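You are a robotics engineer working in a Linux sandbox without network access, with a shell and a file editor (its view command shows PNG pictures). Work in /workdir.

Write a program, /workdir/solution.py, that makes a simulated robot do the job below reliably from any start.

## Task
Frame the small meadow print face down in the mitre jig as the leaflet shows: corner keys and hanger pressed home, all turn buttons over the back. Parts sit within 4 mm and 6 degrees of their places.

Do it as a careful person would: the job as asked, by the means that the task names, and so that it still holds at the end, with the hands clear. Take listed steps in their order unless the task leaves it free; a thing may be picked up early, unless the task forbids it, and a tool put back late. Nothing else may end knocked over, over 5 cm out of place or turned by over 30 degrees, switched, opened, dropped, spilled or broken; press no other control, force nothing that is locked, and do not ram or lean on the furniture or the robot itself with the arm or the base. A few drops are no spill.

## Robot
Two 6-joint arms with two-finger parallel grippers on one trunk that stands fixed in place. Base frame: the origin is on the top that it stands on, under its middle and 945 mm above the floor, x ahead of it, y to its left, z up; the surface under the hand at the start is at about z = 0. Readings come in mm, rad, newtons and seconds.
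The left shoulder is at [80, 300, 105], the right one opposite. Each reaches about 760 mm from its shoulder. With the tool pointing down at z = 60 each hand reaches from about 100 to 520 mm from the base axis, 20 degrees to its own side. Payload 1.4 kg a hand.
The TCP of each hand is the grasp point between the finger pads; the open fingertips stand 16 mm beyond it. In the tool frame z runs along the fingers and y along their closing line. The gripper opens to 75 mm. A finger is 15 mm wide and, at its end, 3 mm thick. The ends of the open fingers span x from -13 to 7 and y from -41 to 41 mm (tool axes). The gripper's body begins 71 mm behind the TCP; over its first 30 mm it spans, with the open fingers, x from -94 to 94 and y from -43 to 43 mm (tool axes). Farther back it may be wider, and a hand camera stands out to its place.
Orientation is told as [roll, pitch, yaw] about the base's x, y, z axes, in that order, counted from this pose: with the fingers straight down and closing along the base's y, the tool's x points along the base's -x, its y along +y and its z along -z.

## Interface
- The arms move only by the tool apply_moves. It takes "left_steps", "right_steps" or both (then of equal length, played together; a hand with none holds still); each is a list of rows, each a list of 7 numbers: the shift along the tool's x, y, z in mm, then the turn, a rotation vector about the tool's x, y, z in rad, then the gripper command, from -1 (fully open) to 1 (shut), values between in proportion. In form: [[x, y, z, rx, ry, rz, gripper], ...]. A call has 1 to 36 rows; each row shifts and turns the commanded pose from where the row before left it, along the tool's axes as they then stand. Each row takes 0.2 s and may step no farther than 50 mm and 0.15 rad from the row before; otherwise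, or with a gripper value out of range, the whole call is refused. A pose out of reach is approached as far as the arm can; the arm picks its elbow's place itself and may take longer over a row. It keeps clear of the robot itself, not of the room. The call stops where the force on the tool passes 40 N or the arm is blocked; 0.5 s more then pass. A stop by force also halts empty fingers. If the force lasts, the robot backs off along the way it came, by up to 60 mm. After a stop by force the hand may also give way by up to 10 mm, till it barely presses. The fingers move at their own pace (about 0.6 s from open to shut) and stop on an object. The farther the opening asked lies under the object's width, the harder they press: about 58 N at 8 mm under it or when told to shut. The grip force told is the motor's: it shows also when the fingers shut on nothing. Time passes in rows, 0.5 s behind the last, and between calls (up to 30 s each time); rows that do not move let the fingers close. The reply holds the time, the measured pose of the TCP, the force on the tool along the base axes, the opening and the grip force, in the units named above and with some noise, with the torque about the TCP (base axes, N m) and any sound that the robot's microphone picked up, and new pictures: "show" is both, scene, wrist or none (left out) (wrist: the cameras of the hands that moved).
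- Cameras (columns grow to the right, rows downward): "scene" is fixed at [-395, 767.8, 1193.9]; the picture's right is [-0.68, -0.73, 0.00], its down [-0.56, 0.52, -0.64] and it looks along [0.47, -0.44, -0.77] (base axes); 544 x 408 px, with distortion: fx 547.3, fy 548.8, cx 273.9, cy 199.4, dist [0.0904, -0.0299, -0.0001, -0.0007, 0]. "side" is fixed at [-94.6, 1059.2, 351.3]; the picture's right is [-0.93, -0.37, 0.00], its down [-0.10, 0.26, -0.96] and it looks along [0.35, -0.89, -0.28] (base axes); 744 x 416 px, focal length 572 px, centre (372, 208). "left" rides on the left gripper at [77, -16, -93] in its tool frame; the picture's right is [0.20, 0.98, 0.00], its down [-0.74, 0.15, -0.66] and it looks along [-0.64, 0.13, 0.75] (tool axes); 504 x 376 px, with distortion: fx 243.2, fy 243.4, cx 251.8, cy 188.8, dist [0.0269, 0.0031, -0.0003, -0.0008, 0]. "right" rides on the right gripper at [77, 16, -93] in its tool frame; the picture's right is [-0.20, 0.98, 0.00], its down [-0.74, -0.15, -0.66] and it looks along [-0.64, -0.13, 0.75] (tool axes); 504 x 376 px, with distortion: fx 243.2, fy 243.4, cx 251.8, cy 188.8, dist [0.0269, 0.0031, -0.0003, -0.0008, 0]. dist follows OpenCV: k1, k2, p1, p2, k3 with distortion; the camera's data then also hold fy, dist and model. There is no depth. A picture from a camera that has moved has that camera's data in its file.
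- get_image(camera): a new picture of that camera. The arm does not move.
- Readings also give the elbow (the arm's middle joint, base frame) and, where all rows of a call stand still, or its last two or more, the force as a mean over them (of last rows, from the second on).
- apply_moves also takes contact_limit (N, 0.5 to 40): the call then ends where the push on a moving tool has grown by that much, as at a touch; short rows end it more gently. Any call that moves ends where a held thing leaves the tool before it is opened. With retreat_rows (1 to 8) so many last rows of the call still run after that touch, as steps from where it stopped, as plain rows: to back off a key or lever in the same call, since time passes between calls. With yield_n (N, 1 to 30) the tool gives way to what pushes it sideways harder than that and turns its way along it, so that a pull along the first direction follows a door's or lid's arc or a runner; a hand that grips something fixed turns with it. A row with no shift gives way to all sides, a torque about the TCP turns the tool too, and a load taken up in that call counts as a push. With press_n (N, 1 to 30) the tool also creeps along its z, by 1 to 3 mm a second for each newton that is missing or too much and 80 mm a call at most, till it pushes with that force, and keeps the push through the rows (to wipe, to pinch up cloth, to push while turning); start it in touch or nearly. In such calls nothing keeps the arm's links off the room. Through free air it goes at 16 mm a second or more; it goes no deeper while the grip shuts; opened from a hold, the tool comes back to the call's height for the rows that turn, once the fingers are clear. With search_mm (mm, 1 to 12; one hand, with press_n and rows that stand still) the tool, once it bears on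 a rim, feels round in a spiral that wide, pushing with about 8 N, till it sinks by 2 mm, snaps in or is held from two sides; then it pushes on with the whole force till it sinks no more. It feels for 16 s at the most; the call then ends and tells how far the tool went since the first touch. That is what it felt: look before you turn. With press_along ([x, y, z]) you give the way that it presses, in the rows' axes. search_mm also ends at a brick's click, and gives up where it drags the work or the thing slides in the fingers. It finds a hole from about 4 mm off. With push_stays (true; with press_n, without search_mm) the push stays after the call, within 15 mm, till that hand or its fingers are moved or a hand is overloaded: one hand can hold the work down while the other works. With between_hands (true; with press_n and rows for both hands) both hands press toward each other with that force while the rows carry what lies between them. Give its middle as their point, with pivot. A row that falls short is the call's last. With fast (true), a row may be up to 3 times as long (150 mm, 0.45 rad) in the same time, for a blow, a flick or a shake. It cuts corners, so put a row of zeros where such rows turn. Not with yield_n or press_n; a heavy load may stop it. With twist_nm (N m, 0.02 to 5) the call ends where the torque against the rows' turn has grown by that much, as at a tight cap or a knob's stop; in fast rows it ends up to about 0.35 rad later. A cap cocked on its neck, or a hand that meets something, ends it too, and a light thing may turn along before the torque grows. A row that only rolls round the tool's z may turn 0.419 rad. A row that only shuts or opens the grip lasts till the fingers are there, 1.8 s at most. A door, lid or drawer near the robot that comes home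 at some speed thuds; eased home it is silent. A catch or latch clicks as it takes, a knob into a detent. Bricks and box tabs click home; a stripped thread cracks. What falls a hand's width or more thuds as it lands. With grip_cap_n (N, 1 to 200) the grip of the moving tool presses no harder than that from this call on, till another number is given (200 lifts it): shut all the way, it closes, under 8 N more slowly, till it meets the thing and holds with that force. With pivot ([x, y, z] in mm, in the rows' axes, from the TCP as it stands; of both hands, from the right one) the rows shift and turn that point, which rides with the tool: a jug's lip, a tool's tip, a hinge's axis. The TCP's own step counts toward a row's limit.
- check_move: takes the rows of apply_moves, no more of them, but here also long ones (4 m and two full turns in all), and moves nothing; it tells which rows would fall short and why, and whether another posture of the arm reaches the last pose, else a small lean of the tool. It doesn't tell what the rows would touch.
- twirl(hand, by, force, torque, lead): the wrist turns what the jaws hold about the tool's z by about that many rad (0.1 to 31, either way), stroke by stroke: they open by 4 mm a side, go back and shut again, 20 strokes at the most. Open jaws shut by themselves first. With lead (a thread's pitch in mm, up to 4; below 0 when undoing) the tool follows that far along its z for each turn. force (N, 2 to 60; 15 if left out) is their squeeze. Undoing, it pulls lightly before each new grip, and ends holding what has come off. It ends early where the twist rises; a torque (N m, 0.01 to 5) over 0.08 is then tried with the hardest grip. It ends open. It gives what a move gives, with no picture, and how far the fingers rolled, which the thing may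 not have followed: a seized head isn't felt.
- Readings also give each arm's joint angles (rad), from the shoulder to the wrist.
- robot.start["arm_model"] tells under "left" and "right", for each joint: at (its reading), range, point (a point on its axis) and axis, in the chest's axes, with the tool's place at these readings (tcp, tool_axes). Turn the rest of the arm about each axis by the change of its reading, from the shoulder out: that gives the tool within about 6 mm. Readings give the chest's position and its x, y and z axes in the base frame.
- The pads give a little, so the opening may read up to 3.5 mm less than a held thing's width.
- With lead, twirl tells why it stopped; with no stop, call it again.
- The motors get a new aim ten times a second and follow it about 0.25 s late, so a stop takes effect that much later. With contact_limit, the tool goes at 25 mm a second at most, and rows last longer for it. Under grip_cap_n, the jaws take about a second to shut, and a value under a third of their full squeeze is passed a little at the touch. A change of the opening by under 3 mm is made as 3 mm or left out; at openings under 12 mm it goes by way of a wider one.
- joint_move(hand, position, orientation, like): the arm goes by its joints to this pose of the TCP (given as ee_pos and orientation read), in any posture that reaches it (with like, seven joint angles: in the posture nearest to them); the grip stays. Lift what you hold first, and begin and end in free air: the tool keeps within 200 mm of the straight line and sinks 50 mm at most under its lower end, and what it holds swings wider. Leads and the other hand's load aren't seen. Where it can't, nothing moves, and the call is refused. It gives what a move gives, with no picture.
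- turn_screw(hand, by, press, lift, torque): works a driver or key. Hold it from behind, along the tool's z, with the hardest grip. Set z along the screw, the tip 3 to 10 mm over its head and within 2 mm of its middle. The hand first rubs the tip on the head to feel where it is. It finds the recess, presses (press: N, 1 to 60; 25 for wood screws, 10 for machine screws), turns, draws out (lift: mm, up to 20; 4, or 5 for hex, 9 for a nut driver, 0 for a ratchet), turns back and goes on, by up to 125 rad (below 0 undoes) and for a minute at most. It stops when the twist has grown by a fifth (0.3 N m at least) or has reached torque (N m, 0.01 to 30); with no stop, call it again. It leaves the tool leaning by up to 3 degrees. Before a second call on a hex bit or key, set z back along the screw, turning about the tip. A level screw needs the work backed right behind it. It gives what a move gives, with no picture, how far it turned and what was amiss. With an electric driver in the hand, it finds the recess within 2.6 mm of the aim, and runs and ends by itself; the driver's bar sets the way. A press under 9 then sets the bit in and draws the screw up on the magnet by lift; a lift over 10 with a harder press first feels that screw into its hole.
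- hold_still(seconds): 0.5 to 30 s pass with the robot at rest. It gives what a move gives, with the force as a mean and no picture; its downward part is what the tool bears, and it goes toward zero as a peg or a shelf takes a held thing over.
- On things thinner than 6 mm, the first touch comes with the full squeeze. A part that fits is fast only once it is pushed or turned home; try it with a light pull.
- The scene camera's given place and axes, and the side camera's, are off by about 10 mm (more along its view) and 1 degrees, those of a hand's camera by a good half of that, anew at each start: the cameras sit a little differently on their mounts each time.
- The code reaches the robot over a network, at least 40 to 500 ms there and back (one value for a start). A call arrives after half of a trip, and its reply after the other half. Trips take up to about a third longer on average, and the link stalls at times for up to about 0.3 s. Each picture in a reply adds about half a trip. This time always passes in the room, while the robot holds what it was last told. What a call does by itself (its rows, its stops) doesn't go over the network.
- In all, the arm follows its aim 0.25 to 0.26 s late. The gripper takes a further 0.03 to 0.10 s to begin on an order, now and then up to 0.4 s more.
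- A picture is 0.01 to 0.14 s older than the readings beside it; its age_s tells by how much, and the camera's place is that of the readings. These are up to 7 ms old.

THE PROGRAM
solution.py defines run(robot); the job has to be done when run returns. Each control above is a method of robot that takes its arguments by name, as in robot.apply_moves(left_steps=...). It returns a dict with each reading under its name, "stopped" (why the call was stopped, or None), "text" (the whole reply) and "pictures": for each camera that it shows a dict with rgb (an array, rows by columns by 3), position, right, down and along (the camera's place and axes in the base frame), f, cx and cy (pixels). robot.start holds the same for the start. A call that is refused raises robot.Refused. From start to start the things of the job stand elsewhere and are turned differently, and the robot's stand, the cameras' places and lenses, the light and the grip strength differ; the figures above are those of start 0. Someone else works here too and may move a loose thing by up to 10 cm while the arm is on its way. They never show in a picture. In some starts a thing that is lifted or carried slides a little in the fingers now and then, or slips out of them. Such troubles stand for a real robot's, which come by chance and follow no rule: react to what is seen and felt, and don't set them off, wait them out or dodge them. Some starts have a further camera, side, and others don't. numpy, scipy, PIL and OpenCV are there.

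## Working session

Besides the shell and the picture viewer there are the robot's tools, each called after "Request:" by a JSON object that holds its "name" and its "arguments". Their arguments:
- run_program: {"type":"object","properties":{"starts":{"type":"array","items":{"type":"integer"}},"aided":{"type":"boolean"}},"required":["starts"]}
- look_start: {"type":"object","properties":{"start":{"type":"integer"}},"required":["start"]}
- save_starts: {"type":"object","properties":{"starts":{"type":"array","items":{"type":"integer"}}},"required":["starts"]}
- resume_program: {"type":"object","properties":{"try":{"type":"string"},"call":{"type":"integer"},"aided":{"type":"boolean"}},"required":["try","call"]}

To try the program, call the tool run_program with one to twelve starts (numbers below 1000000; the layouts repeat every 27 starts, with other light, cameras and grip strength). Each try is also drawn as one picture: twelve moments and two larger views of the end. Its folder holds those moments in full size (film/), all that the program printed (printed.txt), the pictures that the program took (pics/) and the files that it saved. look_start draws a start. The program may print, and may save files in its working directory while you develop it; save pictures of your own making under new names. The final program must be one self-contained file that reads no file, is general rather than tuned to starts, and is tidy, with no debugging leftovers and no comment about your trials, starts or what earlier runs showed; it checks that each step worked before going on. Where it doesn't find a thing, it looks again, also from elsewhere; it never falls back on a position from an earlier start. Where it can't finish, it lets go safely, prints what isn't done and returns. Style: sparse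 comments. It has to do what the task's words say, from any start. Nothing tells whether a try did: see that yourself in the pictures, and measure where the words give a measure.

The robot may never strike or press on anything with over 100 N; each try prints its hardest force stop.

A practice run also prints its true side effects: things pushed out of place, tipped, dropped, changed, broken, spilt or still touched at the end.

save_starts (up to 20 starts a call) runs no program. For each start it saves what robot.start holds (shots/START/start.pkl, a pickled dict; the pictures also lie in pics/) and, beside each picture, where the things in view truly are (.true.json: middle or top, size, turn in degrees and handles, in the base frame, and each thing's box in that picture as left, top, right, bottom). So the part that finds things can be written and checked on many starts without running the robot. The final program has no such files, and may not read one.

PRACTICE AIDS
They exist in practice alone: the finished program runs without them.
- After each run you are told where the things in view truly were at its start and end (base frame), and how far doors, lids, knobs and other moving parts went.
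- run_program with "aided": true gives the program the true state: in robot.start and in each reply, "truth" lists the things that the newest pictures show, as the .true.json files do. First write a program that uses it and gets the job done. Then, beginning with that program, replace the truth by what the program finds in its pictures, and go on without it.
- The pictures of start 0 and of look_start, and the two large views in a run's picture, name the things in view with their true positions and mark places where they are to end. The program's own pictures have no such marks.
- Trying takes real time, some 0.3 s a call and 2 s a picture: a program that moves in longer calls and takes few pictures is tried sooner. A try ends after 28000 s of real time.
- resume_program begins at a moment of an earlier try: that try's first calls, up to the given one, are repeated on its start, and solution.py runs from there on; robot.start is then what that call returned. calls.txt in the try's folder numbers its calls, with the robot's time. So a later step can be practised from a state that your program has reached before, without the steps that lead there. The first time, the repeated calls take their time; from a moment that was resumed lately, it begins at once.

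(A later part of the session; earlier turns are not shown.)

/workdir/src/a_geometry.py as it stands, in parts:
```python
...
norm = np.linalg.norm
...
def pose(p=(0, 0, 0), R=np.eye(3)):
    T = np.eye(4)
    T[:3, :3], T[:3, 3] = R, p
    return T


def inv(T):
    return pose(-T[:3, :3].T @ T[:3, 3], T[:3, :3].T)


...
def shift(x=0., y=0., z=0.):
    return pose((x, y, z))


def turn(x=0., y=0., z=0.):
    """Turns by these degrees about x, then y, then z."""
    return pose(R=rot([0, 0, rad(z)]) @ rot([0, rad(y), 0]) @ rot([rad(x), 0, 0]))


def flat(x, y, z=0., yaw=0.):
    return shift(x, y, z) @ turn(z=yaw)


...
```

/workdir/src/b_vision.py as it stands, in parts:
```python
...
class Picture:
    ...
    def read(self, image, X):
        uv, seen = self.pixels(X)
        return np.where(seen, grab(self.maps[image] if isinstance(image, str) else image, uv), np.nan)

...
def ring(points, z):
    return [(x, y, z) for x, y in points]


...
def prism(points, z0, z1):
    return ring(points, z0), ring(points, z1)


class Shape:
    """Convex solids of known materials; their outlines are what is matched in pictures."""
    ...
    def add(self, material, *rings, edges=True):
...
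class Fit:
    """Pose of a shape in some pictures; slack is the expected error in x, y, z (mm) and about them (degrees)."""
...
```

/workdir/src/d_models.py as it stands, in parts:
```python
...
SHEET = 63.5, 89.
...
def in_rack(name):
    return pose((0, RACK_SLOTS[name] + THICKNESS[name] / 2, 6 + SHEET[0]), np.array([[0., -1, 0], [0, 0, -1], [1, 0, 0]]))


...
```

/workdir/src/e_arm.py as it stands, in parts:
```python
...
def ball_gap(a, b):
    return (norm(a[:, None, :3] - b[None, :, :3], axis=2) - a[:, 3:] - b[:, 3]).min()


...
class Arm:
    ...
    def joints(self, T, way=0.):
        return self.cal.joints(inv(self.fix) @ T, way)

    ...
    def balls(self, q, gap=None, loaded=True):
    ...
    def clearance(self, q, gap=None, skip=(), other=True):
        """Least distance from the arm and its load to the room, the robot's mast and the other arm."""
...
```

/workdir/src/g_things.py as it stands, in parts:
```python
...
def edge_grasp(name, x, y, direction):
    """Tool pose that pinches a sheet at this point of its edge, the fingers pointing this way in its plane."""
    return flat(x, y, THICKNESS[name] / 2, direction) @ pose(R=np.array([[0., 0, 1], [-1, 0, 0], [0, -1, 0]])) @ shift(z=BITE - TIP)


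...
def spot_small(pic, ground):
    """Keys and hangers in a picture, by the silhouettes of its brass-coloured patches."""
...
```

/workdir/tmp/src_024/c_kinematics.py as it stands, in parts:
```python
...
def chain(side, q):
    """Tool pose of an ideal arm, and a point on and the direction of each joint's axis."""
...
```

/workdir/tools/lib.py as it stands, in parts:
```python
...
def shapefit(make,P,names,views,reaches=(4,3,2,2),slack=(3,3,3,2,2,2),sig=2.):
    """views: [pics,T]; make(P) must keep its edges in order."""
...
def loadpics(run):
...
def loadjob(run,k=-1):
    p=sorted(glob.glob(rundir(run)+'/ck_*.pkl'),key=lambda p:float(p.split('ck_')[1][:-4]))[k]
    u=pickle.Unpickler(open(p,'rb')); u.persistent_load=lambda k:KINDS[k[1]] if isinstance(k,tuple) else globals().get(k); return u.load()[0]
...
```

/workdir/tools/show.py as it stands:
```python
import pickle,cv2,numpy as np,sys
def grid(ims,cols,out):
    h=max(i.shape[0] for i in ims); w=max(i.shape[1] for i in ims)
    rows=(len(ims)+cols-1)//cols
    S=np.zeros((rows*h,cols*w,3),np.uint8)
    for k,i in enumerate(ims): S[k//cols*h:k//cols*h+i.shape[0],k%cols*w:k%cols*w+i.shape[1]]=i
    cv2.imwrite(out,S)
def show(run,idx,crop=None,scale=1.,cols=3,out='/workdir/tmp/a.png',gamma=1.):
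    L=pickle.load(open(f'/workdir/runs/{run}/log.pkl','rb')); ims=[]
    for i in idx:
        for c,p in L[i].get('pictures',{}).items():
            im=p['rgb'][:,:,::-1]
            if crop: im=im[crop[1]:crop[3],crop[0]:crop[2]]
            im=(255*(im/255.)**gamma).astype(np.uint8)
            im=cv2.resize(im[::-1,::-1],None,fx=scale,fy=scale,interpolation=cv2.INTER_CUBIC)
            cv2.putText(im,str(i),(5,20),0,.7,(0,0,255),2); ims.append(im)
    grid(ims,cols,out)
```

```bash
cd /workdir && tail -62 runs/028_start12/log.txt | grep -v anchor | cut -c1-330 | head -48; echo ======; grep -A30 -E "handover" runs/028_start13/log.txt | tail -34 | cut -c1-200
```

```text
  File "solution.py", line 1594, in fit_all
    near, spread = self.recover(arm, thing, trouble), 90.
                   ~~~~~~~~~~~~^^^^^^^^^^^^^^^^^^^^^
  File "solution.py", line 1541, in recover
    arm.lift(35)
    ~~~~~~~~^^^^
  File "solution.py", line 799, in lift
    return self.follow(self.line(first, step) + self.line(self.above(self.T, height), step, first))
           ~~~~~~~~~~~^^^^^^^^^^^^^^^^^^^^^^^^^^^^^^^^^^^^^^^^^^^^^^^^^^^^^^^^^^^^^^^^^^^^^^^^^^^^^
  File "solution.py", line 722, in follow
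    self.send(aims + aims[-1:])
    ~~~~~~~~~^^^^^^^^^^^^^^^^^^
  File "solution.py", line 705, in send
    raise Short(f"the {self.name} arm was stopped: {reply['stopped'] or 'out of reach'}")
<run_path>.Short: the left arm was stopped: out of reach

[240 p46] Traceback (most recent call last):
  File "solution.py", line 1576, in fit_all
    if self.pick(arm, thing, i):
       ~~~~~~~~~^^^^^^^^^^^^^^^
  File "solution.py", line 1451, in pick
    arm.lift(65)
    ~~~~~~~~^^^^
  File "solution.py", line 799, in lift
    return self.follow(self.line(first, step) + self.line(self.above(self.T, height), step, first))
           ~~~~~~~~~~~^^^^^^^^^^^^^^^^^^^^^^^^^^^^^^^^^^^^^^^^^^^^^^^^^^^^^^^^^^^^^^^^^^^^^^^^^^^^^
  File "solution.py", line 722, in follow
    self.send(aims + aims[-1:])
    ~~~~~~~~~^^^^^^^^^^^^^^^^^^
  File "solution.py", line 705, in send
    raise Short(f"the {self.name} arm was stopped: {reply['stopped'] or 'out of reach'}")
<run_path>.Short: the left arm was stopped: out of reach

During handling of the above exception, another exception occurred:

Traceback (most recent call last):
  File "solution.py", line 2059, in dev_run
    try: body(job)
         ~~~~^^^^^
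  File "solution.py", line 2070, in body
    getattr(job, name)(); job.done.append(name); checkpoint(job, name)
    ~~~~~~~~~~~~~~~~~~^^
  File "solution.py", line 1686, in set_keys
    self.fit_all([('key', self.jig @ corner @ shift(z=16)) for corner in CORNERS], self.press_key, near)
    ~~~~~~~~~~~~^^^^^^^^^^^^^^^^^^^^^^^^^^^^^^^^^^^^^^^^^^^^^^^^^^^^^^^^^^^^^^^^^^^^^^^^^^^^^^^^^^^^^^^^
  File "solution.py", line 1594, in fit_all
    near, spread = self.recover(arm, thing, trouble), 90.
                   ~~~~~~~~~~~~^^^^^^^^^^^^^^^^^^^^^
======
[575 p86] draw mount 7 [2, 3, 4, 7, 8, 9, 12, 13, 14]
[578 p87] racked 0.94 205 [ 0.02 -0.02  0.49 -0.08  0.52 -0.  ]
[582 p87] grip 1.1 [ 0.06 -0.11  0.31 -0.31 -0.01  0.24]
[584 p87] handover 32.0 [369.36 -84.59 274.52]
[585 p87] leaving
[585 p87] Traceback (most recent call last):
  File "solution.py", line 2070, in body
    getattr(job, name)(); job.done.append(name); checkpoint(job, name)
    ~~~~~~~~~~~~~~~~~~^^
  File "solution.py", line 1886, in lay_sheets
    self.lay_sheet(name, level)
    ~~~~~~~~~~~~~~^^^^^^^^^^^^^
  File "solution.py", line 1870, in lay_sheet
    self.hand_over(edge_grasp(name, 24, SHEET[1], -82))
    ~~~~~~~~~~~~~~^^^^^^^^^^^^^^^^^^^^^^^^^^^^^^^^^^^^^
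  File "solution.py", line 1765, in hand_over
    taker.travel(goal @ shift(z=-50))
    ~~~~~~~~~~~~^^^^^^^^^^^^^^^^^^^^^
  File "solution.py", line 883, in travel
    self.go(self.joints(T), skip)
    ~~~~~~~^^^^^^^^^^^^^^^^^^^^^^
  File "solution.py", line 889, in go
    for leg in self.route(q, skip):
               ~~~~~~~~~~^^^^^^^^^
  File "solution.py", line 834, in route
    raise Failed(f'the {self.name} arm has no room at its goal')
<run_path>.Failed: the left arm has no room at its goal

[588 p87] Traceback (most recent call last):
  File "solution.py", line 2059, in dev_run
    try: body(job)
         ~~~~^^^^^
  File "solution.py", line 2070, in body
    getattr(job, name)(); job.done.append(name); checkpoint(job, name)
```

```bash
cd /workdir && grep -n -E "plan|ODD|TROUBLE|grip" runs/028_start12/log.txt | tail -8 | cut -c1-520; cat > tmp/v.py <<'E'
exec(open('tools/lib.py').read())
P=loadpics('028_start12'); job=loadjob('028_start12'); n=len(P)
last={}
for i in range(n-6,n+1):
    p=P[i]; print(i,p.side,p.q,(p.T@inv(p.mount))[:3,3]); last[p.side]=p.q
for a in job.arms: a.q=last[a.side]; a.load=None
L,R=job.left.balls(last[1]),job.right.balls(last[-1]); print(ball_gap(L,R))
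T=job.left.T
for z in (0,25,45,65): print(z,ball_gap(job.left.balls(job.left.joints(shift(z=z-20)@T)),R))
d=norm(L[:,None,:3]-R[None,:,:3],axis=2)-L[:,3:]-R[:,3]; i,j=np.unravel_index(d.argmin(),d.shape); print(i-len(L),j-len(R),L[i],R[j])
E
python3 tmp/v.py
```

```text
45:[177 p36] grip 23.1 [ 0.23 -0.4   0.57  0.01  0.21  0.24]
50:[186 p37] plan short [299.23 152.94  17.1 ] 2.0 left 5 [300.09 214.13  12.  ] -179.91 True
53:[193 p38] grip 23.1 [ 0.41  0.42  1.17 -0.03 -0.08  0.07]
65:[222 p44] plan key [ 189.24 -208.67    0.  ] 9.46 left 7 [374.69 214.84  28.  ] 135.09 True
70:[233 p46] grip 18.7 [ 1.13  0.21  1.01 -0.15  0.05  0.04]
71:[234 p46] ODD apply_moves {} {'left hand out of reach, approached as far as the arm can': 'row 3 (row 3: the arm would meet the other arm; short by 14.0 mm and 0.0 rad)'}
72:[234 p46] TROUBLE the left arm was stopped: out of reach
73:[235 p46] ODD apply_moves {} {'left hand out of reach, approached as far as the arm can': 'row 1 (row 1: the arm would meet the other arm; short by 8.0 mm and 0.017 rad)'}
40 1 [-0.33 -0.03  1.93  1.09  0.02 -0.29] [299.61 217.61  94.31]
41 1 [-0.43 -0.21  2.02  1.07 -0.11  0.91] [297.07 223.   107.48]
42 -1 [ 0.85 -0.39  1.92  1.    0.04  1.71] [219.49 -37.51 224.69]
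43 -1 [-0.68 -0.14  1.71  1.4   0.39  0.96] [ 308.27 -376.99  214.52]
44 -1 [ 0.07 -0.56  2.2   0.99  0.27  1.44] [ 284.12 -198.68  173.14]
45 1 [-1.43  0.86  0.69  1.09  0.18 -0.4 ] [ 183.9  -201.82   85.22]
46 1 [-1.42  0.82  0.94  0.88  0.18 -0.38] [ 186.83 -202.24   43.42]
-11.867246077115254
0 -14.07212626385397
25 -12.290027706278174
45 -15.545882763007222
65 -20.609280106474678
-13 -19 [ 183.02 -228.41  234.23   36.  ] [ 230.7  -234.03  230.76   24.  ]
```

```bash
cd /workdir && cat > tmp/v.py <<'E'
exec(open('tools/lib.py').read())
P=loadpics('028_start12'); job=loadjob('028_start12'); n=len(P)
p=P[n]; job.left.q=p.q
for a in job.arms: a.load=None
T=job.left.T
for az in (.3,.7,1.1,1.5):
  for sh,el in (-.55,1.85),(-.2,1.5):
    q=np.array([-az,sh,el,1.35,0,0]); R=job.right.balls(q); out=[]
    for z in (-20,5,25,45):
        L=job.left.balls(job.left.joints(shift(z=z)@T)); d=norm(L[:,None,:3]-R[None,:,:3],axis=2)-L[:,3:]-R[:,3]; i,j=np.unravel_index(d.argmin(),d.shape); out.append((round(d.min()),i-len(L),j-len(R)))
    print(az,sh,chain(-1,q)[0][:3,3],R[:,2].min(),[tuple(map(int,o)) for o in out])
E
python3 tmp/v.py; sed -n 62,72p runs/028_start12/log.txt | cut -c1-200; grep -n "" runs/028_start12/calls.txt | sed -n '222,236p' | cut -c1-200
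```

```text
0.3 -0.55 [ 228.78 -352.21  220.8 ] 103.32645276177377 [(47, -26, -1), (37, -13, -73), (30, -13, -70), (27, -13, -70)]
0.3 -0.2 [ 310.5  -377.49  254.47] 103.32645276177377 [(47, -26, -1), (51, -27, -1), (53, -13, -16), (46, -13, -16)]
0.7 -0.55 [ 195.13 -413.82  220.8 ] 103.31519867101011 [(55, -26, -1), (58, -26, -1), (61, -13, -16), (61, -13, -16)]
0.7 -0.2 [ 260.55 -468.92  254.47] 103.31519867101011 [(55, -26, -1), (58, -26, -1), (60, -26, -2), (58, -27, -2)]
1.1 -0.55 [ 140.14 -457.45  220.8 ] 103.26405421685132 [(63, -26, -1), (64, -27, -2), (59, -28, -2), (58, -28, -2)]
1.1 -0.2 [ 178.94 -533.69  254.47] 103.26405421685132 [(63, -26, -1), (66, -26, -1), (63, -26, -2), (61, -27, -2)]
1.5 -0.55 [  72.5  -476.23  220.8 ] 103.18109398404451 [(50, -11, -4), (42, -11, -6), (38, -11, -6), (37, -11, -6)]
1.5 -0.2 [  78.55 -561.56  254.47] 103.18109398404451 [(65, -13, -3), (64, -13, -3), (64, -13, -4), (61, -13, -4)]
[212 p41] anchor 0.76 253 [-0.74 -0.49 -0.02 -0.12  0.03  0.02]
[212 p41] refit 0.92 282 [ 0.41 -0.49  0.15 -0.26  0.45 -0.11]
[213 p41] CHECKPOINT lay_mouldings t 436.0
[222 p44] plan key [ 189.24 -208.67    0.  ] 9.46 left 7 [374.69 214.84  28.  ] 135.09 True
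[226 p45] anchor 0.0 0 [0. 0. 0. 0. 0. 0.]
[226 p45] refit 0.97 39 [ 0.57 -1.31  0.43 -0.14  0.05 -1.46]
[229 p46] anchor 0.0 0 [0. 0. 0. 0. 0. 0.]
[229 p46] refit 1.0 50 [ 0.48 -0.61  1.36 -0.07  0.1   0.36]
[233 p46] grip 18.7 [ 1.13  0.21  1.01 -0.15  0.05  0.04]
[234 p46] ODD apply_moves {} {'left hand out of reach, approached as far as the arm can': 'row 3 (row 3: the arm would meet the other arm; short by 14.0 mm and 0.0 rad)'}
[234 p46] TROUBLE the left arm was stopped: out of reach
222:222 452.5 s get_image
223:223 458.4 s apply_moves
224:224 463.1 s apply_moves
225:225 464.2 s apply_moves
226:226 464.5 s get_image
227:227 466.4 s apply_moves
228:228 467.5 s apply_moves
229:229 467.8 s get_image
230:230 469.4 s apply_moves
231:231 471.0 s apply_moves
232:232 472.2 s apply_moves
233:233 473.9 s apply_moves
234:234 475.4 s apply_moves
235:235 476.6 s apply_moves
236:236 478.2 s apply_moves
```

```bash
cd /workdir && cat > tmp/v.py <<'E'
exec(open('tools/lib.py').read())
job=loadjob('028_start13'); giver,taker=job.right,job.left
print([k if isinstance(k,str) else k.kind.name for k in job.obstacles])
thing=job.racked.pop('mount'); del job.obstacles[thing]; taker.load=None
giver.load=thing; giver.hold=inv(thing.kind.grasps[7][1]); giver.gap=0; taker.gap=30; G=edge_grasp('mount', 24, SHEET[1], -82)
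for _ in range(6000):
    x, y, z, yaw, pitch, roll = job.random.uniform((280, -150, 200, -80, 0, 25), (380, 100, 280, -20, 40, 60))
    S = flat(x, y, z, yaw) @ turn(roll, pitch) @ pose(R=in_rack('back')[:3, :3])
    qs = [arm.joints(T @ shift(z=back)) for arm, T in ((giver, S @ inv(giver.hold)), (taker, S @ G)) for back in (0, -45)]
    if min(map(margin, qs)) > .15:
        rs=(giver.clearance(qs[0], other=False), taker.clearance(qs[2], 30, other=False),ball_gap(giver.balls(qs[0], loaded=False), taker.balls(qs[2], 30)) + 10)
        sc=min(min(rs), 25) + 20 * min(min(map(margin, qs)), .35) - abs(y - job.jig[1, 3]) / 100
        if sc>31.7:
            giver.q=qs[0]; q=taker.joints(S@G@shift(z=-50)); print(round(sc,1),np.array([x,y,z,yaw,pitch,roll]).round(),np.round(rs),round(taker.clearance(q),1),round(taker.clearance(q,other=False),1))
E
python3 tmp/v.py | head -40; sed -n '580,590p' runs/028_start13/calls.txt; grep -n -E "ODD|REFUSED" runs/028_start13/log.txt | tail -3 | cut -c1-300
```

```text
['bench', 'wall', 'leaflet', 'jig', 'plate', 'side block 1 1', 'end block 1 1', 'side block 1 -1', 'end block 1 -1', 'side block -1 1', 'end block -1 1', 'side block -1 -1', 'end block -1 -1', 'low', 'holder', 'mount', 'print', 'foam', 'back', 'short', 'long', 'short', 'long', 'key', 'hanger', 'key', 'key', 'key']
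31.8 [316. -66. 211. -48.  35.  45.] [90. 70. 65.] 23.6 58.9
31.9 [330. -77. 253. -36.  28.  53.] [92. 33. 65.] 5.2 5.2
31.7 [305. -58. 266. -48.  23.  56.] [84. 44. 65.] 23.5 30.2
31.8 [285. -62. 212. -51.  10.  50.] [82. 29. 64.] 20.0 20.0
31.8 [318. -67. 203. -44.  33.  53.] [88. 54. 65.] 23.6 38.7
31.9 [365. -72. 252. -32.   8.  57.] [77. 33. 65.] 8.0 8.0
31.9 [379. -95. 203. -59.  27.  45.] [48. 91. 65.] 23.5 88.5
31.7 [ 345. -112.  219.  -59.    6.   60.] [78. 89. 64.] 23.6 76.7
32.0 [355. -88. 221. -28.  39.  58.] [79. 48. 66.] 24.0 25.7
31.7 [363. -59. 223. -45.  13.  42.] [67. 87. 64.] 23.8 79.5
31.9 [355. -99. 212. -35.  25.  58.] [66. 37. 65.] 14.7 14.7
31.7 [300. -56. 215. -46.  25.  47.] [88. 40. 65.] 23.6 29.9
31.7 [ 368. -113.  261.  -60.   12.   57.] [85. 90. 65.] 23.7 84.4
31.8 [365. -64. 235. -49.  23.  43.] [73. 89. 65.] 23.6 84.3
31.8 [ 333. -104.  227.  -39.   30.   52.] [91. 38. 65.] 19.4 19.4
31.9 [346. -74. 223. -45.  17.  59.] [79. 62. 65.] 23.7 53.6
31.9 [376. -93. 216. -50.  13.  56.] [51. 90. 65.] 23.7 84.1
31.8 [ 318. -106.  205.  -39.   34.   57.] [89. 26. 65.] 8.1 8.1
31.8 [ 371. -105.  225.  -60.    8.   49.] [67. 89. 64.] 23.7 83.4
31.7 [ 341. -113.  259.  -54.   12.   59.] [81. 72. 65.] 23.8 59.3
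31.7 [333. -82. 219. -27.  35.  53.] [95. 25. 65.] 4.6 4.6
31.9 [349. -97. 225. -49.  34.  56.] [80. 78. 65.] 23.7 76.7
31.9 [332. -78. 249. -45.  16.  58.] [84. 46. 65.] 23.8 38.1
31.8 [376. -66. 252. -56.  26.  57.] [72. 90. 65.] 23.3 86.6
32.0 [304. -86. 212. -48.  33.  52.] [84. 45. 65.] 23.7 30.5
31.9 [372. -72. 271. -42.  27.  51.] [83. 83. 65.] 23.7 72.1
31.9 [367. -94. 207. -49.  10.  42.] [57. 89. 64.] 24.0 83.2
31.9 [366. -90. 208. -46.  18.  43.] [56. 85. 64.] 23.9 72.4
31.8 [ 311. -106.  270.  -54.   11.   57.] [80. 48. 65.] 23.8 31.8
31.8 [321. -67. 207. -31.  36.  49.] [89. 31. 65.] 5.8 5.8
31.7 [334. -58. 234. -39.   6.  53.] [88. 32. 65.] 23.9 24.8
32.0 [346. -85. 260. -53.  11.  53.] [87. 87. 65.] 23.8 70.7
31.9 [343. -78. 213. -37.  17.  48.] [77. 35. 65.] 12.8 12.8
32.0 [379. -88. 278. -44.   8.  58.] [80. 76. 65.] 24.1 64.6
31.8 [374. -70. 221. -56.  11.  45.] [61. 87. 64.] 23.5 79.6
31.8 [319. -69. 234. -43.  17.  54.] [86. 31. 65.] 23.9 24.3
31.9 [347. -71. 207. -41.  35.  53.] [75. 69. 65.] 23.6 57.5
32.0 [365. -89. 225. -38.  30.  48.] [67. 64. 65.] 23.8 51.1
31.7 [ 372. -113.  260.  -64.   13.   51.] [84. 90. 64.] 23.7 85.6
580 1122.5 s apply_moves
581 1124.0 s apply_moves
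582 1125.7 s apply_moves
583 1127.9 s apply_moves
584 1131.1 s apply_moves
585 1135.8 s apply_moves
586 1139.5 s apply_moves
587 1141.2 s apply_moves
588 1144.6 s apply_moves
117:[320 p57] ODD apply_moves {} {'heard': 'snap'}
147:[382 p65] ODD apply_moves {} {'heard': 'snap'}
224:[501 p78] ODD apply_moves {} {'heard': 'snap'}Exception ignored on flushing sys.stdout:
BrokenPipeError: [Errno 32] Broken pipe
```

```bash
cd /workdir && ls runs | tr '\n' ' ' | cut -c1-1500; echo; cat > tmp/g.py <<'E'
import re,glob,sys,numpy as np
for f in sorted(glob.glob('runs/0[12]*/log.txt')):
    for l in open(f):
        m=re.match(r'\[(\d+) p(\d+)\] (hold|sheet) ([\d.]+) (\d+) \[(.*)\]',l)
        if m:
            v=np.array(m[6].split(),float)
            if abs(v[:3]).max()>2.2 or abs(v[3:]).max()>1.6 or float(m[4])<.6: print(f[5:-8],l.strip())
        if 'left the tool' in l or 'slipped' in l.lower() or 'thud' in l: print(f,l[:200])
E
python3 tmp/g.py | tail -50
```

```text
002_start1 004_start4 005_start4 006_start3 006_start31 006_start4 007_start4 008_start1 008_start10 008_start4 009_start1 010_start1 010_start10 010_start19 010_start7 011_start1 011_start10 011_start19 012_start1 012_start10 012_start19 013_start1 013_start10 013_start19 014_start10 015_start10 016_start10 017_start10 018_start10 019_start10 020_start10 021_start10 022_start10 023_start10 024_start1 024_start2 024_start3 024_start4 024_start5 024_start7 025_start1 025_start5 026_start5 027_start5 028_start1 028_start11 028_start12 028_start13 028_start19 028_start25 028_start26 028_start3 028_start4 028_start5 028_start7 028_start8 

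runs/024_start2/log.txt <run_path>.Short: the right arm was stopped: stopped in row 5 (right hand): the held thing left the tool; the commanded pose is now the measured one

runs/024_start2/log.txt <run_path>.Short: the right arm was stopped: stopped in row 5 (right hand): the held thing left the tool; the commanded pose is now the measured one

024_start7 [127 p30] hold 0.89 154 [-2.42 -0.25  2.59 -0.03  0.79 -0.27]
024_start7 [160 p34] hold 0.65 68 [ 2.21  0.04  0.52  0.03 -0.44 -0.02]
024_start7 [343 p56] hold 0.81 17 [ 2.2   0.12 -4.26  0.03 27.4   0.01]
028_start11 [571 p89] hold 0.53 10 [-0.24 -0.01  0.03 -0.    0.02 -0.  ]
028_start11 [574 p90] hold 0.58 11 [ 0.16 -0.02  0.02 -0.    0.04  0.  ]
028_start11 [584 p91] hold 0.55 11 [-0.03 -0.02  0.03 -0.01  0.03 -0.01]
028_start11 [595 p92] hold 0.55 11 [ 0.02 -0.02  0.03 -0.01  0.03 -0.01]
028_start11 [604 p93] hold 0.5 10 [ 0.   -0.02  0.02 -0.    0.03 -0.  ]
028_start11 [615 p94] hold 0.5 10 [ 0.02 -0.02  0.03 -0.01  0.03 -0.  ]
028_start11 [628 p95] hold 0.5 10 [ 0.   -0.02  0.02 -0.    0.03 -0.  ]
028_start11 [641 p96] hold 0.5 10 [-0.   -0.02  0.03 -0.    0.03 -0.  ]
028_start11 [657 p97] hold 0.5 10 [-0.02 -0.02  0.03 -0.    0.03 -0.  ]
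028_start11 [684 p98] hold 0.5 10 [-0.02 -0.02  0.02 -0.    0.03 -0.  ]
028_start11 [698 p99] hold 0.5 10 [-0.04 -0.02  0.02 -0.    0.03 -0.  ]
028_start11 [707 p100] hold 0.5 10 [-0.04 -0.02  0.02 -0.    0.03 -0.  ]
028_start11 [718 p101] hold 0.5 10 [-0.09 -0.01  0.02 -0.    0.03 -0.  ]
028_start11 [728 p102] hold 0.5 10 [-0.14 -0.02  0.03 -0.    0.03 -0.  ]
028_start11 [745 p105] hold 0.77 17 [ 4.68  0.04  4.75  0.   -0.43  0.  ]
028_start11 [759 p107] hold 0.82 18 [ 1.93  0.15  2.96  0.01 -0.57  0.01]
028_start11 [768 p108] hold 0.83 19 [ 2.79  0.14  4.05  0.02 -0.37  0.02]
028_start11 [810 p111] hold 0.7 16 [ 2.18  0.16  2.94  0.02 -0.38  0.02]
028_start11 [857 p114] hold 0.83 19 [ 2.19  0.18  2.8   0.02 -0.26  0.03]
028_start11 [997 p139] hold 0.86 19 [ 4.56  0.1   3.74  0.01 -0.65  0.01]
028_start11 [1016 p141] hold 0.86 19 [ 2.9   0.09  3.93  0.01 -0.39  0.01]
028_start11 [1044 p143] hold 0.86 19 [ 2.78  0.17  4.02  0.02 -0.32  0.02]
028_start11 [1124 p147] hold 0.83 19 [ 1.8   0.15  2.44  0.02 -0.38  0.02]
028_start11 [1303 p174] hold 0.57 12 [ 2.14 -0.03 -0.15  0.   -0.13  0.01]
028_start19 [472 p75] sheet 0.92 222 [ 2.34  0.14 -0.76  0.05 -0.05  0.52]
028_start19 [527 p80] sheet 0.96 346 [ 1.6  -3.43  0.73  0.17 -0.1   0.46]
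028_start19 [620 p90] sheet 0.98 240 [ 2.54  0.35  0.01  0.07 -0.01  0.4 ]
028_start19 [836 p117] hold 0.97 64 [ -0.52  -0.1   -4.72  -0.03 -16.27   0.43]
028_start19 [888 p125] hold 0.9 57 [-0.62 -0.17  0.63  0.    0.72 -4.89]
028_start26 [776 p96] sheet 0.96 159 [-2.66  1.25  0.66 -0.23  0.03 -0.47]
028_start26 [877 p107] sheet 0.94 137 [-0.53 -2.69  1.58  0.88  0.07  0.35]
028_start26 [998 p124] hold 0.81 61 [-0.45  0.03  0.37 -0.01  0.27  1.68]
028_start4 [140 p31] hold 0.56 107 [-2.02  0.04 -0.73 -0.03 -0.13  0.16]
028_start4 [518 p76] sheet 0.98 260 [ 2.02  2.33  1.73  0.02 -0.11  0.2 ]
028_start4 [580 p83] sheet 0.96 243 [ 2.25  2.16  0.09  0.06 -0.    0.45]
028_start4 [625 p88] sheet 0.95 237 [ 2.66  2.93 -0.7   0.1   0.02  0.1 ]
028_start4 [664 p94] sheet 0.95 190 [-0.08 -3.4   1.5   1.04  0.02  0.05]
028_start4 [791 p111] hold 0.97 65 [-0.82 -0.17  1.02  0.02  1.2   2.  ]
028_start5 [435 p74] hold 0.96 26 [-0.5  -0.1  -3.28 -0.04  0.48 -0.03]
028_start5 [553 p84] sheet 0.92 237 [ 1.08  2.52 -0.74 -0.06 -0.1   0.25]
028_start5 [598 p89] sheet 0.94 397 [-0.66  2.28  0.25  0.4  -0.13 -0.24]
028_start5 [690 p99] sheet 0.99 255 [ 1.3   3.06  0.44  0.19 -0.09  0.46]
028_start8 [142 p30] hold 0.92 165 [ 0.79 -0.12 -0.9  -0.01 -3.43 -0.09]
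```

```bash
cd /workdir && grep -n -B14 -m1 "left the tool" runs/024_start2/log.txt | cut -c1-220; echo; grep -n -B8 -A8 "^\[836 p117\] hold" runs/028_start19/log.txt | cut -c1-200; echo;  grep -n -B9 -A5 "^\[435 p74\] hold" runs/028_start5/log.txt | cut -c1-200; echo; grep -n -B5 -A5 "^\[142 p30\] hold" runs/028_start8/log.txt | cut -c1-200;  echo; grep -n -B5 -A5 "^\[127 p30\] hold" runs/024_start7/log.txt | cut -c1-200
```

```text
348-[936 p113] push 65.0 [ 2.2 -2.3 27.7] [321.64 -83.41  36.59] False
349-[937 p113] push 68.0 [ 2.2 -2.  29.2] [321.64 -82.99  36.36] False
350-[938 p113] push 71.0 [ 2.1 -2.4 29.6] [321.43 -82.76  35.46] False
351-[939 p113] push 74.0 [ 2.8 -2.6 30.6] [320.9  -82.6   34.15] False
352-[945 p114] anchor 0.79 61 [ 0.8   0.04 -0.45  0.01  0.02  0.04]
353-[948 p115] anchor 0.94 67 [-0.66  0.15  0.47  0.06  0.02 -0.02]
354-[948 p115] refit 0.99 186 [-0.72  3.29  0.37  0.74 -0.22 -0.07]
355-[948 p115] hanger False [ 1.83  2.74 -0.45  1.6  -1.51  0.76]
356-[948 p115] plan hanger [323.62 -82.71  33.55] 2.57 right 0 [322.61 -84.52  34.  ] -0.13 True
357-[951 p116] anchor 0.89 59 [ 0.6  -0.74  0.07 -0.03  0.03  0.05]
358-[951 p116] refit 1.0 101 [-0.49  0.2   0.3  -0.09  0.16 -0.05]
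359-[954 p117] anchor 0.84 26 [-0.13  0.26  0.1   0.01 -0.01  0.02]
360-[954 p117] refit 1.0 106 [-0.72  0.44  1.18 -0.   -0.45 -0.22]
361-[958 p117] grip 16.7 [ 0.49 -0.34  0.18 -0.23  0.14  0.13]
362:[959 p117] ODD apply_moves {} {'stopped': 'stopped in row 5 (right hand): the held thing left the tool; the commanded pose is now the measured one', 'stopped in row 5 (right hand)': 'the held thing left the tool; the

313-[821 p114] anchor 0.8 140 [-0.58  0.07  0.07  0.04  0.05  0.02]
314-[821 p114] button 0.92 49 [-0.52  0.23  0.    0.    0.   89.62]
315-[822 p114] CHECKPOINT turn_buttons t 1630.3
316-[822 p114] plan hanger [ 186.61 -506.41    0.  ] 2.04 right 0 [322.33 -84.87  34.  ] -0.07 True
317-[825 p115] refit 0.98 104 [-0.14  0.06  1.31 -0.   -0.31  0.06]
318-[828 p116] refit 1.0 111 [-0.01  0.33  0.95  0.04 -0.45 -0.27]
319-[831 p116] grip 16.8 [ 0.73 -0.45  0.81 -0.27 -0.38 -0.12]
320-[836 p117] anchor 0.93 28 [-0.05 -0.61 -0.23 -0.02  0.02 -0.03]
321:[836 p117] hold 0.97 64 [ -0.52  -0.1   -4.72  -0.03 -16.27   0.43]
322-[836 p117] post 0.97 31 [0.24 0.99 0.   0.   0.   0.  ]
323-[838 p117] offset [-0.07  1.16  0.26  0.03 -0.04 -0.07] [ 0.1 -0.3  2.1]
324-[840 p118] anchor 0.96 25 [-0.11 -0.15 -0.11 -0.01  0.    0.01]
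325-[840 p118] hold 0.97 64 [-0.14  0.01 -0.1  -0.01  0.05  0.  ]
326-[840 p118] post 1.0 32 [-0.13  1.28  0.    0.    0.    0.  ]
327-[841 p118] dip 0 [-0.28  0.2   0.  ] 3.41
328-[842 p118] dipped [0.35 0.48 0.  ] -1.07 [ 2.07 11.36  3.53 -5.83 -1.33  0.64] [-1.6  0.9  4.7]
329-[843 p118] offset [ 0.5   0.77  4.18  0.3  -0.39  0.08] [3.  4.9 7.3]

129-[415 p71] ODD apply_moves {} {'heard': 'snap'}
130-[415 p71] push 36.0 [ 4.6  0.3 14.4] [ 375.47 -184.04   32.97] True
131-[418 p71] plan key [ 344.52 -274.      0.  ] 6.05 right 6 [225.68  16.    28.  ] -135.18 True
132-[421 p72] anchor 0.79 70 [ 0.57  0.07  0.54 -0.06 -0.04  0.05]
133-[421 p72] refit 1.0 35 [ 0.36 -0.34 -0.12 -0.16 -0.03 -0.25]
134-[424 p73] anchor 0.81 62 [-0.07  0.13 -0.03  0.    0.01 -0.01]
135-[424 p73] refit 0.9 37 [ 0.18 -0.29 -0.65 -0.19  0.   -0.99]
136-[431 p73] grip 18.9 [-1.52  0.25 -2.82 -0.43 -0.94 -0.27]
137-[435 p74] anchor 0.9 129 [-0.1   1.12 -0.2  -0.01  0.02  0.01]
138:[435 p74] hold 0.96 26 [-0.5  -0.1  -3.28 -0.04  0.48 -0.03]
139-[435 p74] slot 0.84 51 [0.02 0.25 0.01 0.   0.   0.13]
140-[437 p74] offset [ 0.71 -0.96 -1.43  0.15 -0.23  0.37] [ 0.5 -1.1  2.3]
141-[439 p75] anchor 0.9 108 [-0.09 -0.08 -0.04 -0.   -0.02  0.02]
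142-[439 p75] hold 0.96 25 [ 0.14 -0.02  0.01 -0.02  0.1  -0.01]
143-[439 p75] slot 0.91 42 [ 0.94 -0.26 -0.    0.    0.    0.39]

24-[130 p28] plan long [289.29 146.53   0.  ] 6.73 right 21 [374.25 -84.82  12.  ] 89.92 True
25-[133 p29] anchor 1.0 281 [ 0.66  0.77 -0.31  0.01 -0.   -0.06]
26-[133 p29] refit 0.99 234 [ 1.23  1.42 -0.47  0.18  0.11  0.22]
27-[138 p29] grip 23.2 [-0.3   0.31  0.03 -0.14 -0.23  0.93]
28-[142 p30] anchor 0.99 364 [ 0.42  0.64  0.4   0.05  0.03 -0.03]
29:[142 p30] hold 0.92 165 [ 0.79 -0.12 -0.9  -0.01 -3.43 -0.09]
30-[143 p30] offset [ 0.5   0.3   0.88 -0.12  0.37  0.23] [3.5 1.7 0.1]
31-[144 p30] offset [-0.26  0.47  0.11 -0.13 -0.01  0.02] [-0.5  0.8  1.2]
32-[145 p30] offset [-0.63  0.14 -1.17 -0.11 -0.01 -0.03] [4.1 2.3 0.5]
33-[149 p30] offset [ 0.36 -0.28 -0.24 -0.1  -0.09 -0.23] [ 2.6  1.4 -2.1]
34-[150 p30] offset [-0.17  0.32  0.09 -0.35 -0.21 -0.1 ] [-2.1 -0.5  1.6]

15-[116 p28] refit 0.81 300 [-0.9  -0.07  0.33 -0.7   0.3  -0.03]
16-[116 p28] plan long [389.97 604.52   0.  ] 9.94 left 0 [373.83 114.95  12.  ] 90.07 True
17-[119 p29] refit 0.94 231 [ 0.44  0.5   0.36  0.16 -0.17  0.08]
18-[123 p29] grip 23.2 [ 0.08 -0.72  2.1   0.23  0.34  0.03]
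19-[127 p30] anchor 1.0 418 [ 0.33 -0.49 -0.22 -0.09 -0.04  0.03]
20:[127 p30] hold 0.89 154 [-2.42 -0.25  2.59 -0.03  0.79 -0.27]
21-[129 p30] offset [ 0.65  0.17 -1.08  0.4  -0.23 -0.1 ] [ 1.9 -0.5 -1.8]
22-[130 p30] offset [ 0.69  0.37  0.75  0.03 -0.01  0.01] [ 0.8 -0.1  0.8]
23-[136 p30] offset [ 0.55  0.07 -1.74 -0.18 -0.08 -0.08] [ 1.9 -1.6 -3.7]
24-[137 p30] offset [ 0.31 -0.06  1.39 -0.12 -0.07  0.02] [0.8 1.  0.4]
25-[138 p30] offset [-0.14 -0.13  2.36 -0.44  0.27 -0.09] [-1.4  1.   0.5]
```

```bash
cd /workdir && cat > tmp/v.py <<'E'
exec(open('tools/lib.py').read())
import re
def keyshape(d=0,top=16):
    shape = Shape()
    for a in (1, -1):
        shape.add('brass', ring([(0, -2+d), (a * (8.8-d), -4.2+d), (a * (8.8-d), 4.2-d), (0, 2-d)], 0),
                  *prism([(0, -3.1+d), (a * (10-d), -5.5+d), (a * (10-d), 5.5-d), (0, 3.1-d)], 3, top))
    return shape
views=[]
for s in (1,4,5,13,19,26):
    run=f'028_start{s}'; P=loadpics(run); L=open(f'runs/{run}/log.txt').read().split('\n'); cur=None; out=[]
    for l in L:
        m=re.match(r'\[\d+ p(\d+)\] plan (\w+) \[(.*?)\]',l)
        if m: cur=np.array(m[3].split(),float) if m[2]=='key' else None
        m=re.match(r'\[\d+ p(\d+)\] refit',l)
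        if m and cur is not None and cur[2]==0:
            p=P[int(m[1])]; ts=[t for t in spot_small(p,lambda *a:0.) if t.kind.name=='key' and norm(t.T[:2,3]-cur[:2])<9]
            if not ts: continue
            zs=[Fit([p],keyshape(d),ts[0].T,[5,5,8,.1,.1,5],(3,2,2,2)).T[2,3] for d in (0,.1)]
            out.append(zs); views.append([[p],ts[0].T])
        if ' grip ' in l: cur=None
    out=np.array(out); print(s,out[:,0],out.mean(0),out.std(0))
pickle.dump(len(views),open('tmp/x.pkl','wb'))
def make(P):
    L,W,w,h,c,ch=P; shape=Shape()
    for a in (1,-1): shape.add('brass', ring([(0, -w+c), (a*(L-c), -W+c), (a*(L-c), W-c), (0, w-c)], 0),*prism([(0,-w),(a*L,-W),(a*L,W),(0,w)],ch,h))
    return shape
shapefit(make,[10,5.5,3.1,16,1.2,3],'L W w h c ch',views,slack=(3,3,.3,.1,.1,3))
E
python3 tmp/v.py
```

```text
1 [-1.3  -1.23 -1.03 -1.56 -0.89 -1.56 -0.22 -2.16] [-1.25  0.14] [0.53 0.72]
4 [-2.71 -2.58  1.41 -0.25 -0.32 -0.75 -0.47 -0.34] [-0.75  0.46] [1.25 1.44]
5 [-0.17 -0.1   0.61  0.12  0.07 -1.29  0.69  0.22  1.73  0.8 ] [0.27 1.51] [0.74 0.95]
13 [-1.89 -1.31 -0.61 -1.41 -1.05  0.28 -2.41 -1.59] [-1.25 -0.16] [0.77 0.74]
19 [-1.25 -0.44 -0.82 -1.36 -0.42 -0.36 -0.33 -0.39] [-0.67  0.49] [0.4 0.5]
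26 [-0.73 -0.48 -1.33 -0.74 -0.58 -0.89 -0.89 -1.47] [-0.89  0.37] [0.33 0.42]
2964 med 0.131 {'L': 10.03, 'W': 5.53, 'w': 3.1, 'h': 15.76, 'c': 1.6, 'ch': 2.8} sd [0.02 0.04 0.06 0.11 0.12 0.18]
```

```bash
cd /workdir && for s in 4 5 19 26; do echo "== $s"; sed -n '/CHECKPOINT turn_buttons/,$p' runs/028_start$s/log.txt | grep -E "offset|push|dipped|hanger|hold|post|TROUBLE" | uniq | cut -c1-130; done
```

```text
== 4
[777 p108] plan hanger [ 132.23 -467.92    0.  ] 2.0 right 0 [321.91 -85.15  34.  ] -0.16 True
[791 p111] hold 0.97 65 [-0.82 -0.17  1.02  0.02  1.2   2.  ]
[791 p111] post 1.0 32 [-1.32 -0.26  0.    0.    0.    0.  ]
[792 p111] offset [0.84 0.37 0.56 0.04 0.17 0.02] [1.3 0.3 1.5]
[794 p112] hold 0.94 63 [ 0.23 -0.09  0.27  0.    0.37 -0.26]
[794 p112] post 1.0 32 [-0.7   0.79  0.    0.    0.    0.  ]
[800 p112] dipped [-0.21 -0.18  0.  ] -0.49 [ 0.26  9.75  3.11 -2.23 -0.06  0.55] [-1.9 -2.7  1.4]
[801 p112] offset [ 0.7   0.15  0.39  0.12  0.02 -0.11] [-1.3 -0.6  5.1]
[809 p114] hanger False [ 1.19 -0.15 -0.69  0.22 -1.66  0.39]
[814 p114] push 12.0 [1.9 1.  7.4] [321.15 -83.91  40.28] False
[815 p114] push 24.0 [ 5.1  2.5 12.9] [320.76 -83.89  38.11] True
[824 p116] hanger True [ 0.43 -0.74 -0.58  1.09 -1.12  0.23]
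[825 p116] CHECKPOINT mount_hanger t 1544.3
== 5
[883 p122] plan hanger [ 278.91 -478.15    0.  ] 3.74 right 15 [321.97 -84.4   34.  ] -0.18 True
[900 p125] hold 1.0 67 [ 0.17 -0.13  0.58  0.01  0.48  1.13]
[900 p125] post 0.88 28 [-1.18 -0.75  0.    0.    0.    0.  ]
[901 p125] offset [-1.01 -0.31 -0.33 -0.02  0.16  0.09] [3.1 3.  1.1]
[903 p126] hold 0.91 61 [ 0.19 -0.03  0.32  0.    0.17  0.73]
[903 p126] post 1.0 32 [-1.48 -0.69  0.    0.    0.    0.  ]
[923 p126] dipped [0.27 0.55 0.  ] -4.02 [-2.92 25.65 -2.32  2.79  1.38  0.24] [-2.1 -2.1  0.6]
[924 p126] offset [-0.17  0.57  1.2   0.1  -0.05  0.14] [3.2 2.7 1.9]
[925 p126] push 10.08 [2.7 2.6 6.7] [319.46 -84.32  35.19] False
[926 p126] push 16.17 [ 4.3  2.4 10.2] [319.53 -84.21  34.79] False
[927 p126] push 19.33 [ 5.2  2.9 12.3] [319.52 -84.24  34.5 ] False
[928 p126] push 22.33 [ 4.1  2.1 13.2] [319.43 -84.16  33.51] True
[929 p126] offset [-0.28  0.81  0.05  0.72 -0.93 -0.07] [-5.6 -2.6 -1.8]
[937 p128] hanger True [ 0.4   0.43 -0.6  -0.22 -1.49  3.15]
[938 p128] CHECKPOINT mount_hanger t 1684.5
== 19
[822 p114] plan hanger [ 186.61 -506.41    0.  ] 2.04 right 0 [322.33 -84.87  34.  ] -0.07 True
[836 p117] hold 0.97 64 [ -0.52  -0.1   -4.72  -0.03 -16.27   0.43]
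[836 p117] post 0.97 31 [0.24 0.99 0.   0.   0.   0.  ]
[838 p117] offset [-0.07  1.16  0.26  0.03 -0.04 -0.07] [ 0.1 -0.3  2.1]
[840 p118] hold 0.97 64 [-0.14  0.01 -0.1  -0.01  0.05  0.  ]
[840 p118] post 1.0 32 [-0.13  1.28  0.    0.    0.    0.  ]
[842 p118] dipped [0.35 0.48 0.  ] -1.07 [ 2.07 11.36  3.53 -5.83 -1.33  0.64] [-1.6  0.9  4.7]
[843 p118] offset [ 0.5   0.77  4.18  0.3  -0.39  0.08] [3.  4.9 7.3]
[844 p118] offset [ 1.19  1.11 -0.36  0.44 -0.64  0.22] [1.3 0.3 2.8]
[852 p120] hanger False [ 1.47  0.95 -0.25  0.44 -1.87  0.38]
[857 p120] push 12.0 [0.  0.6 7.4] [322.91 -82.45  41.95] False
[858 p120] push 24.0 [ 0.6  1.5 15. ] [322.91 -81.88  40.81] False
[859 p120] push 36.0 [-0.7 -1.1 22.1] [323.55 -81.08  40.04] False
[860 p120] push 42.58 [-2.4 -1.1 25.2] [323.9  -80.92  39.69] False
[861 p120] push 46.58 [-2.6 -2.9 27.1] [324.1  -80.76  39.01] False
[862 p120] push 49.58 [-3.1 -3.5 26.5] [323.78 -80.97  37.33] False
[863 p120] push 52.58 [-4.6 -2.8 27.9] [323.41 -81.23  35.86] False
[864 p120] push 55.58 [-5.8 -3.8 30. ] [323.42 -81.23  35.59] False
[873 p122] hanger False [ 2.35  0.18  1.38  0.73 -0.83 -3.19]
[873 p122] TROUBLE not home
[873 p122] plan hanger [324.56 -83.41  35.38] 3.01 right 15 [322.33 -84.87  34.  ] -0.07 True
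[888 p125] hold 0.9 57 [-0.62 -0.17  0.63  0.    0.72 -4.89]
[888 p125] post 1.0 32 [1.62 1.69 0.   0.   0.   0.  ]
[890 p125] offset [-0.79  1.05 -1.41 -0.16  0.14  0.47] [-2.4 -1.3 -0.3]
[892 p126] hold 1.0 63 [ 0.11 -0.06  0.16 -0.01  0.04  0.46]
[892 p126] post 0.94 30 [1.61 1.96 0.   0.   0.   0.  ]
[912 p126] dipped [0.48 0.44 0.  ] -0.37 [ 1.21 12.64  0.68 -1.29  0.38 -0.17] [1.3 0.4 2.5]
[913 p126] offset [0.78 0.17 1.13 0.44 0.07 0.51] [3.3 0.3 6.4]
[914 p126] push 6.33 [3.3 1.8 9.2] [324.72 -83.03  33.91] False
[915 p126] push 10.33 [ 5.6  2.9 12.6] [324.5  -82.93  33.35] False
[916 p126] push 13.33 [ 5.3  2.9 13.4] [324.33 -83.35  32.28] True
[917 p126] offset [ 0.49 -0.11 -0.25  0.41 -0.02  0.29] [1.5 0.1 6.1]
[925 p128] hanger True [ 0.8  -0.4  -0.57 -0.43 -2.01  0.99]
[926 p128] CHECKPOINT mount_hanger t 1793.0
== 26
[983 p121] plan hanger [ 254.24 -188.01    0.  ] 3.91 left 4 [322.17 115.02  34.  ] -0.04 True
[998 p124] hold 0.81 61 [-0.45  0.03  0.37 -0.01  0.27  1.68]
[998 p124] post 1.0 28 [-1.69 -1.83  0.    0.    0.    0.  ]
[1001 p124] offset [ 0.25 -1.08 -1.61 -0.14 -0.1  -0.19] [ 2.5 -0.8 -1.3]
[1003 p125] hold 0.78 57 [ 0.21  0.03  0.52 -0.02  0.15 -0.81]
[1003 p125] post 0.0 0 [-1.46 -2.15  0.    0.    0.    0.  ]
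[1023 p125] dipped [ 0.19 -0.14  0.  ] -2.52 [ 1.42 17.96  1.04 -0.5   0.45  2.36] [-0.9  1.4  0.7]
[1024 p125] offset [ 0.06 -0.13 -0.01 -0.4  -0.21 -0.17] [-2.2  1.3  2. ]
[1032 p127] hanger False [ 0.09 -0.36  0.6  -0.77 -1.16 -2.21]
[1037 p127] push 12.0 [ 3.6 -1.2  6.4] [320.44 112.55  42.3 ] False
[1038 p127] push 24.0 [ 5.2 -2.1 14.9] [320.33 111.9   40.74] False
[1039 p127] push 36.0 [ 6.5 -2.3 20.1] [319.75 111.25  38.55] True
[1048 p129] hanger True [-0.69 -0.06  1.2  -0.68 -0.99 -2.25]
[1049 p129] CHECKPOINT mount_hanger t 2070.2
```

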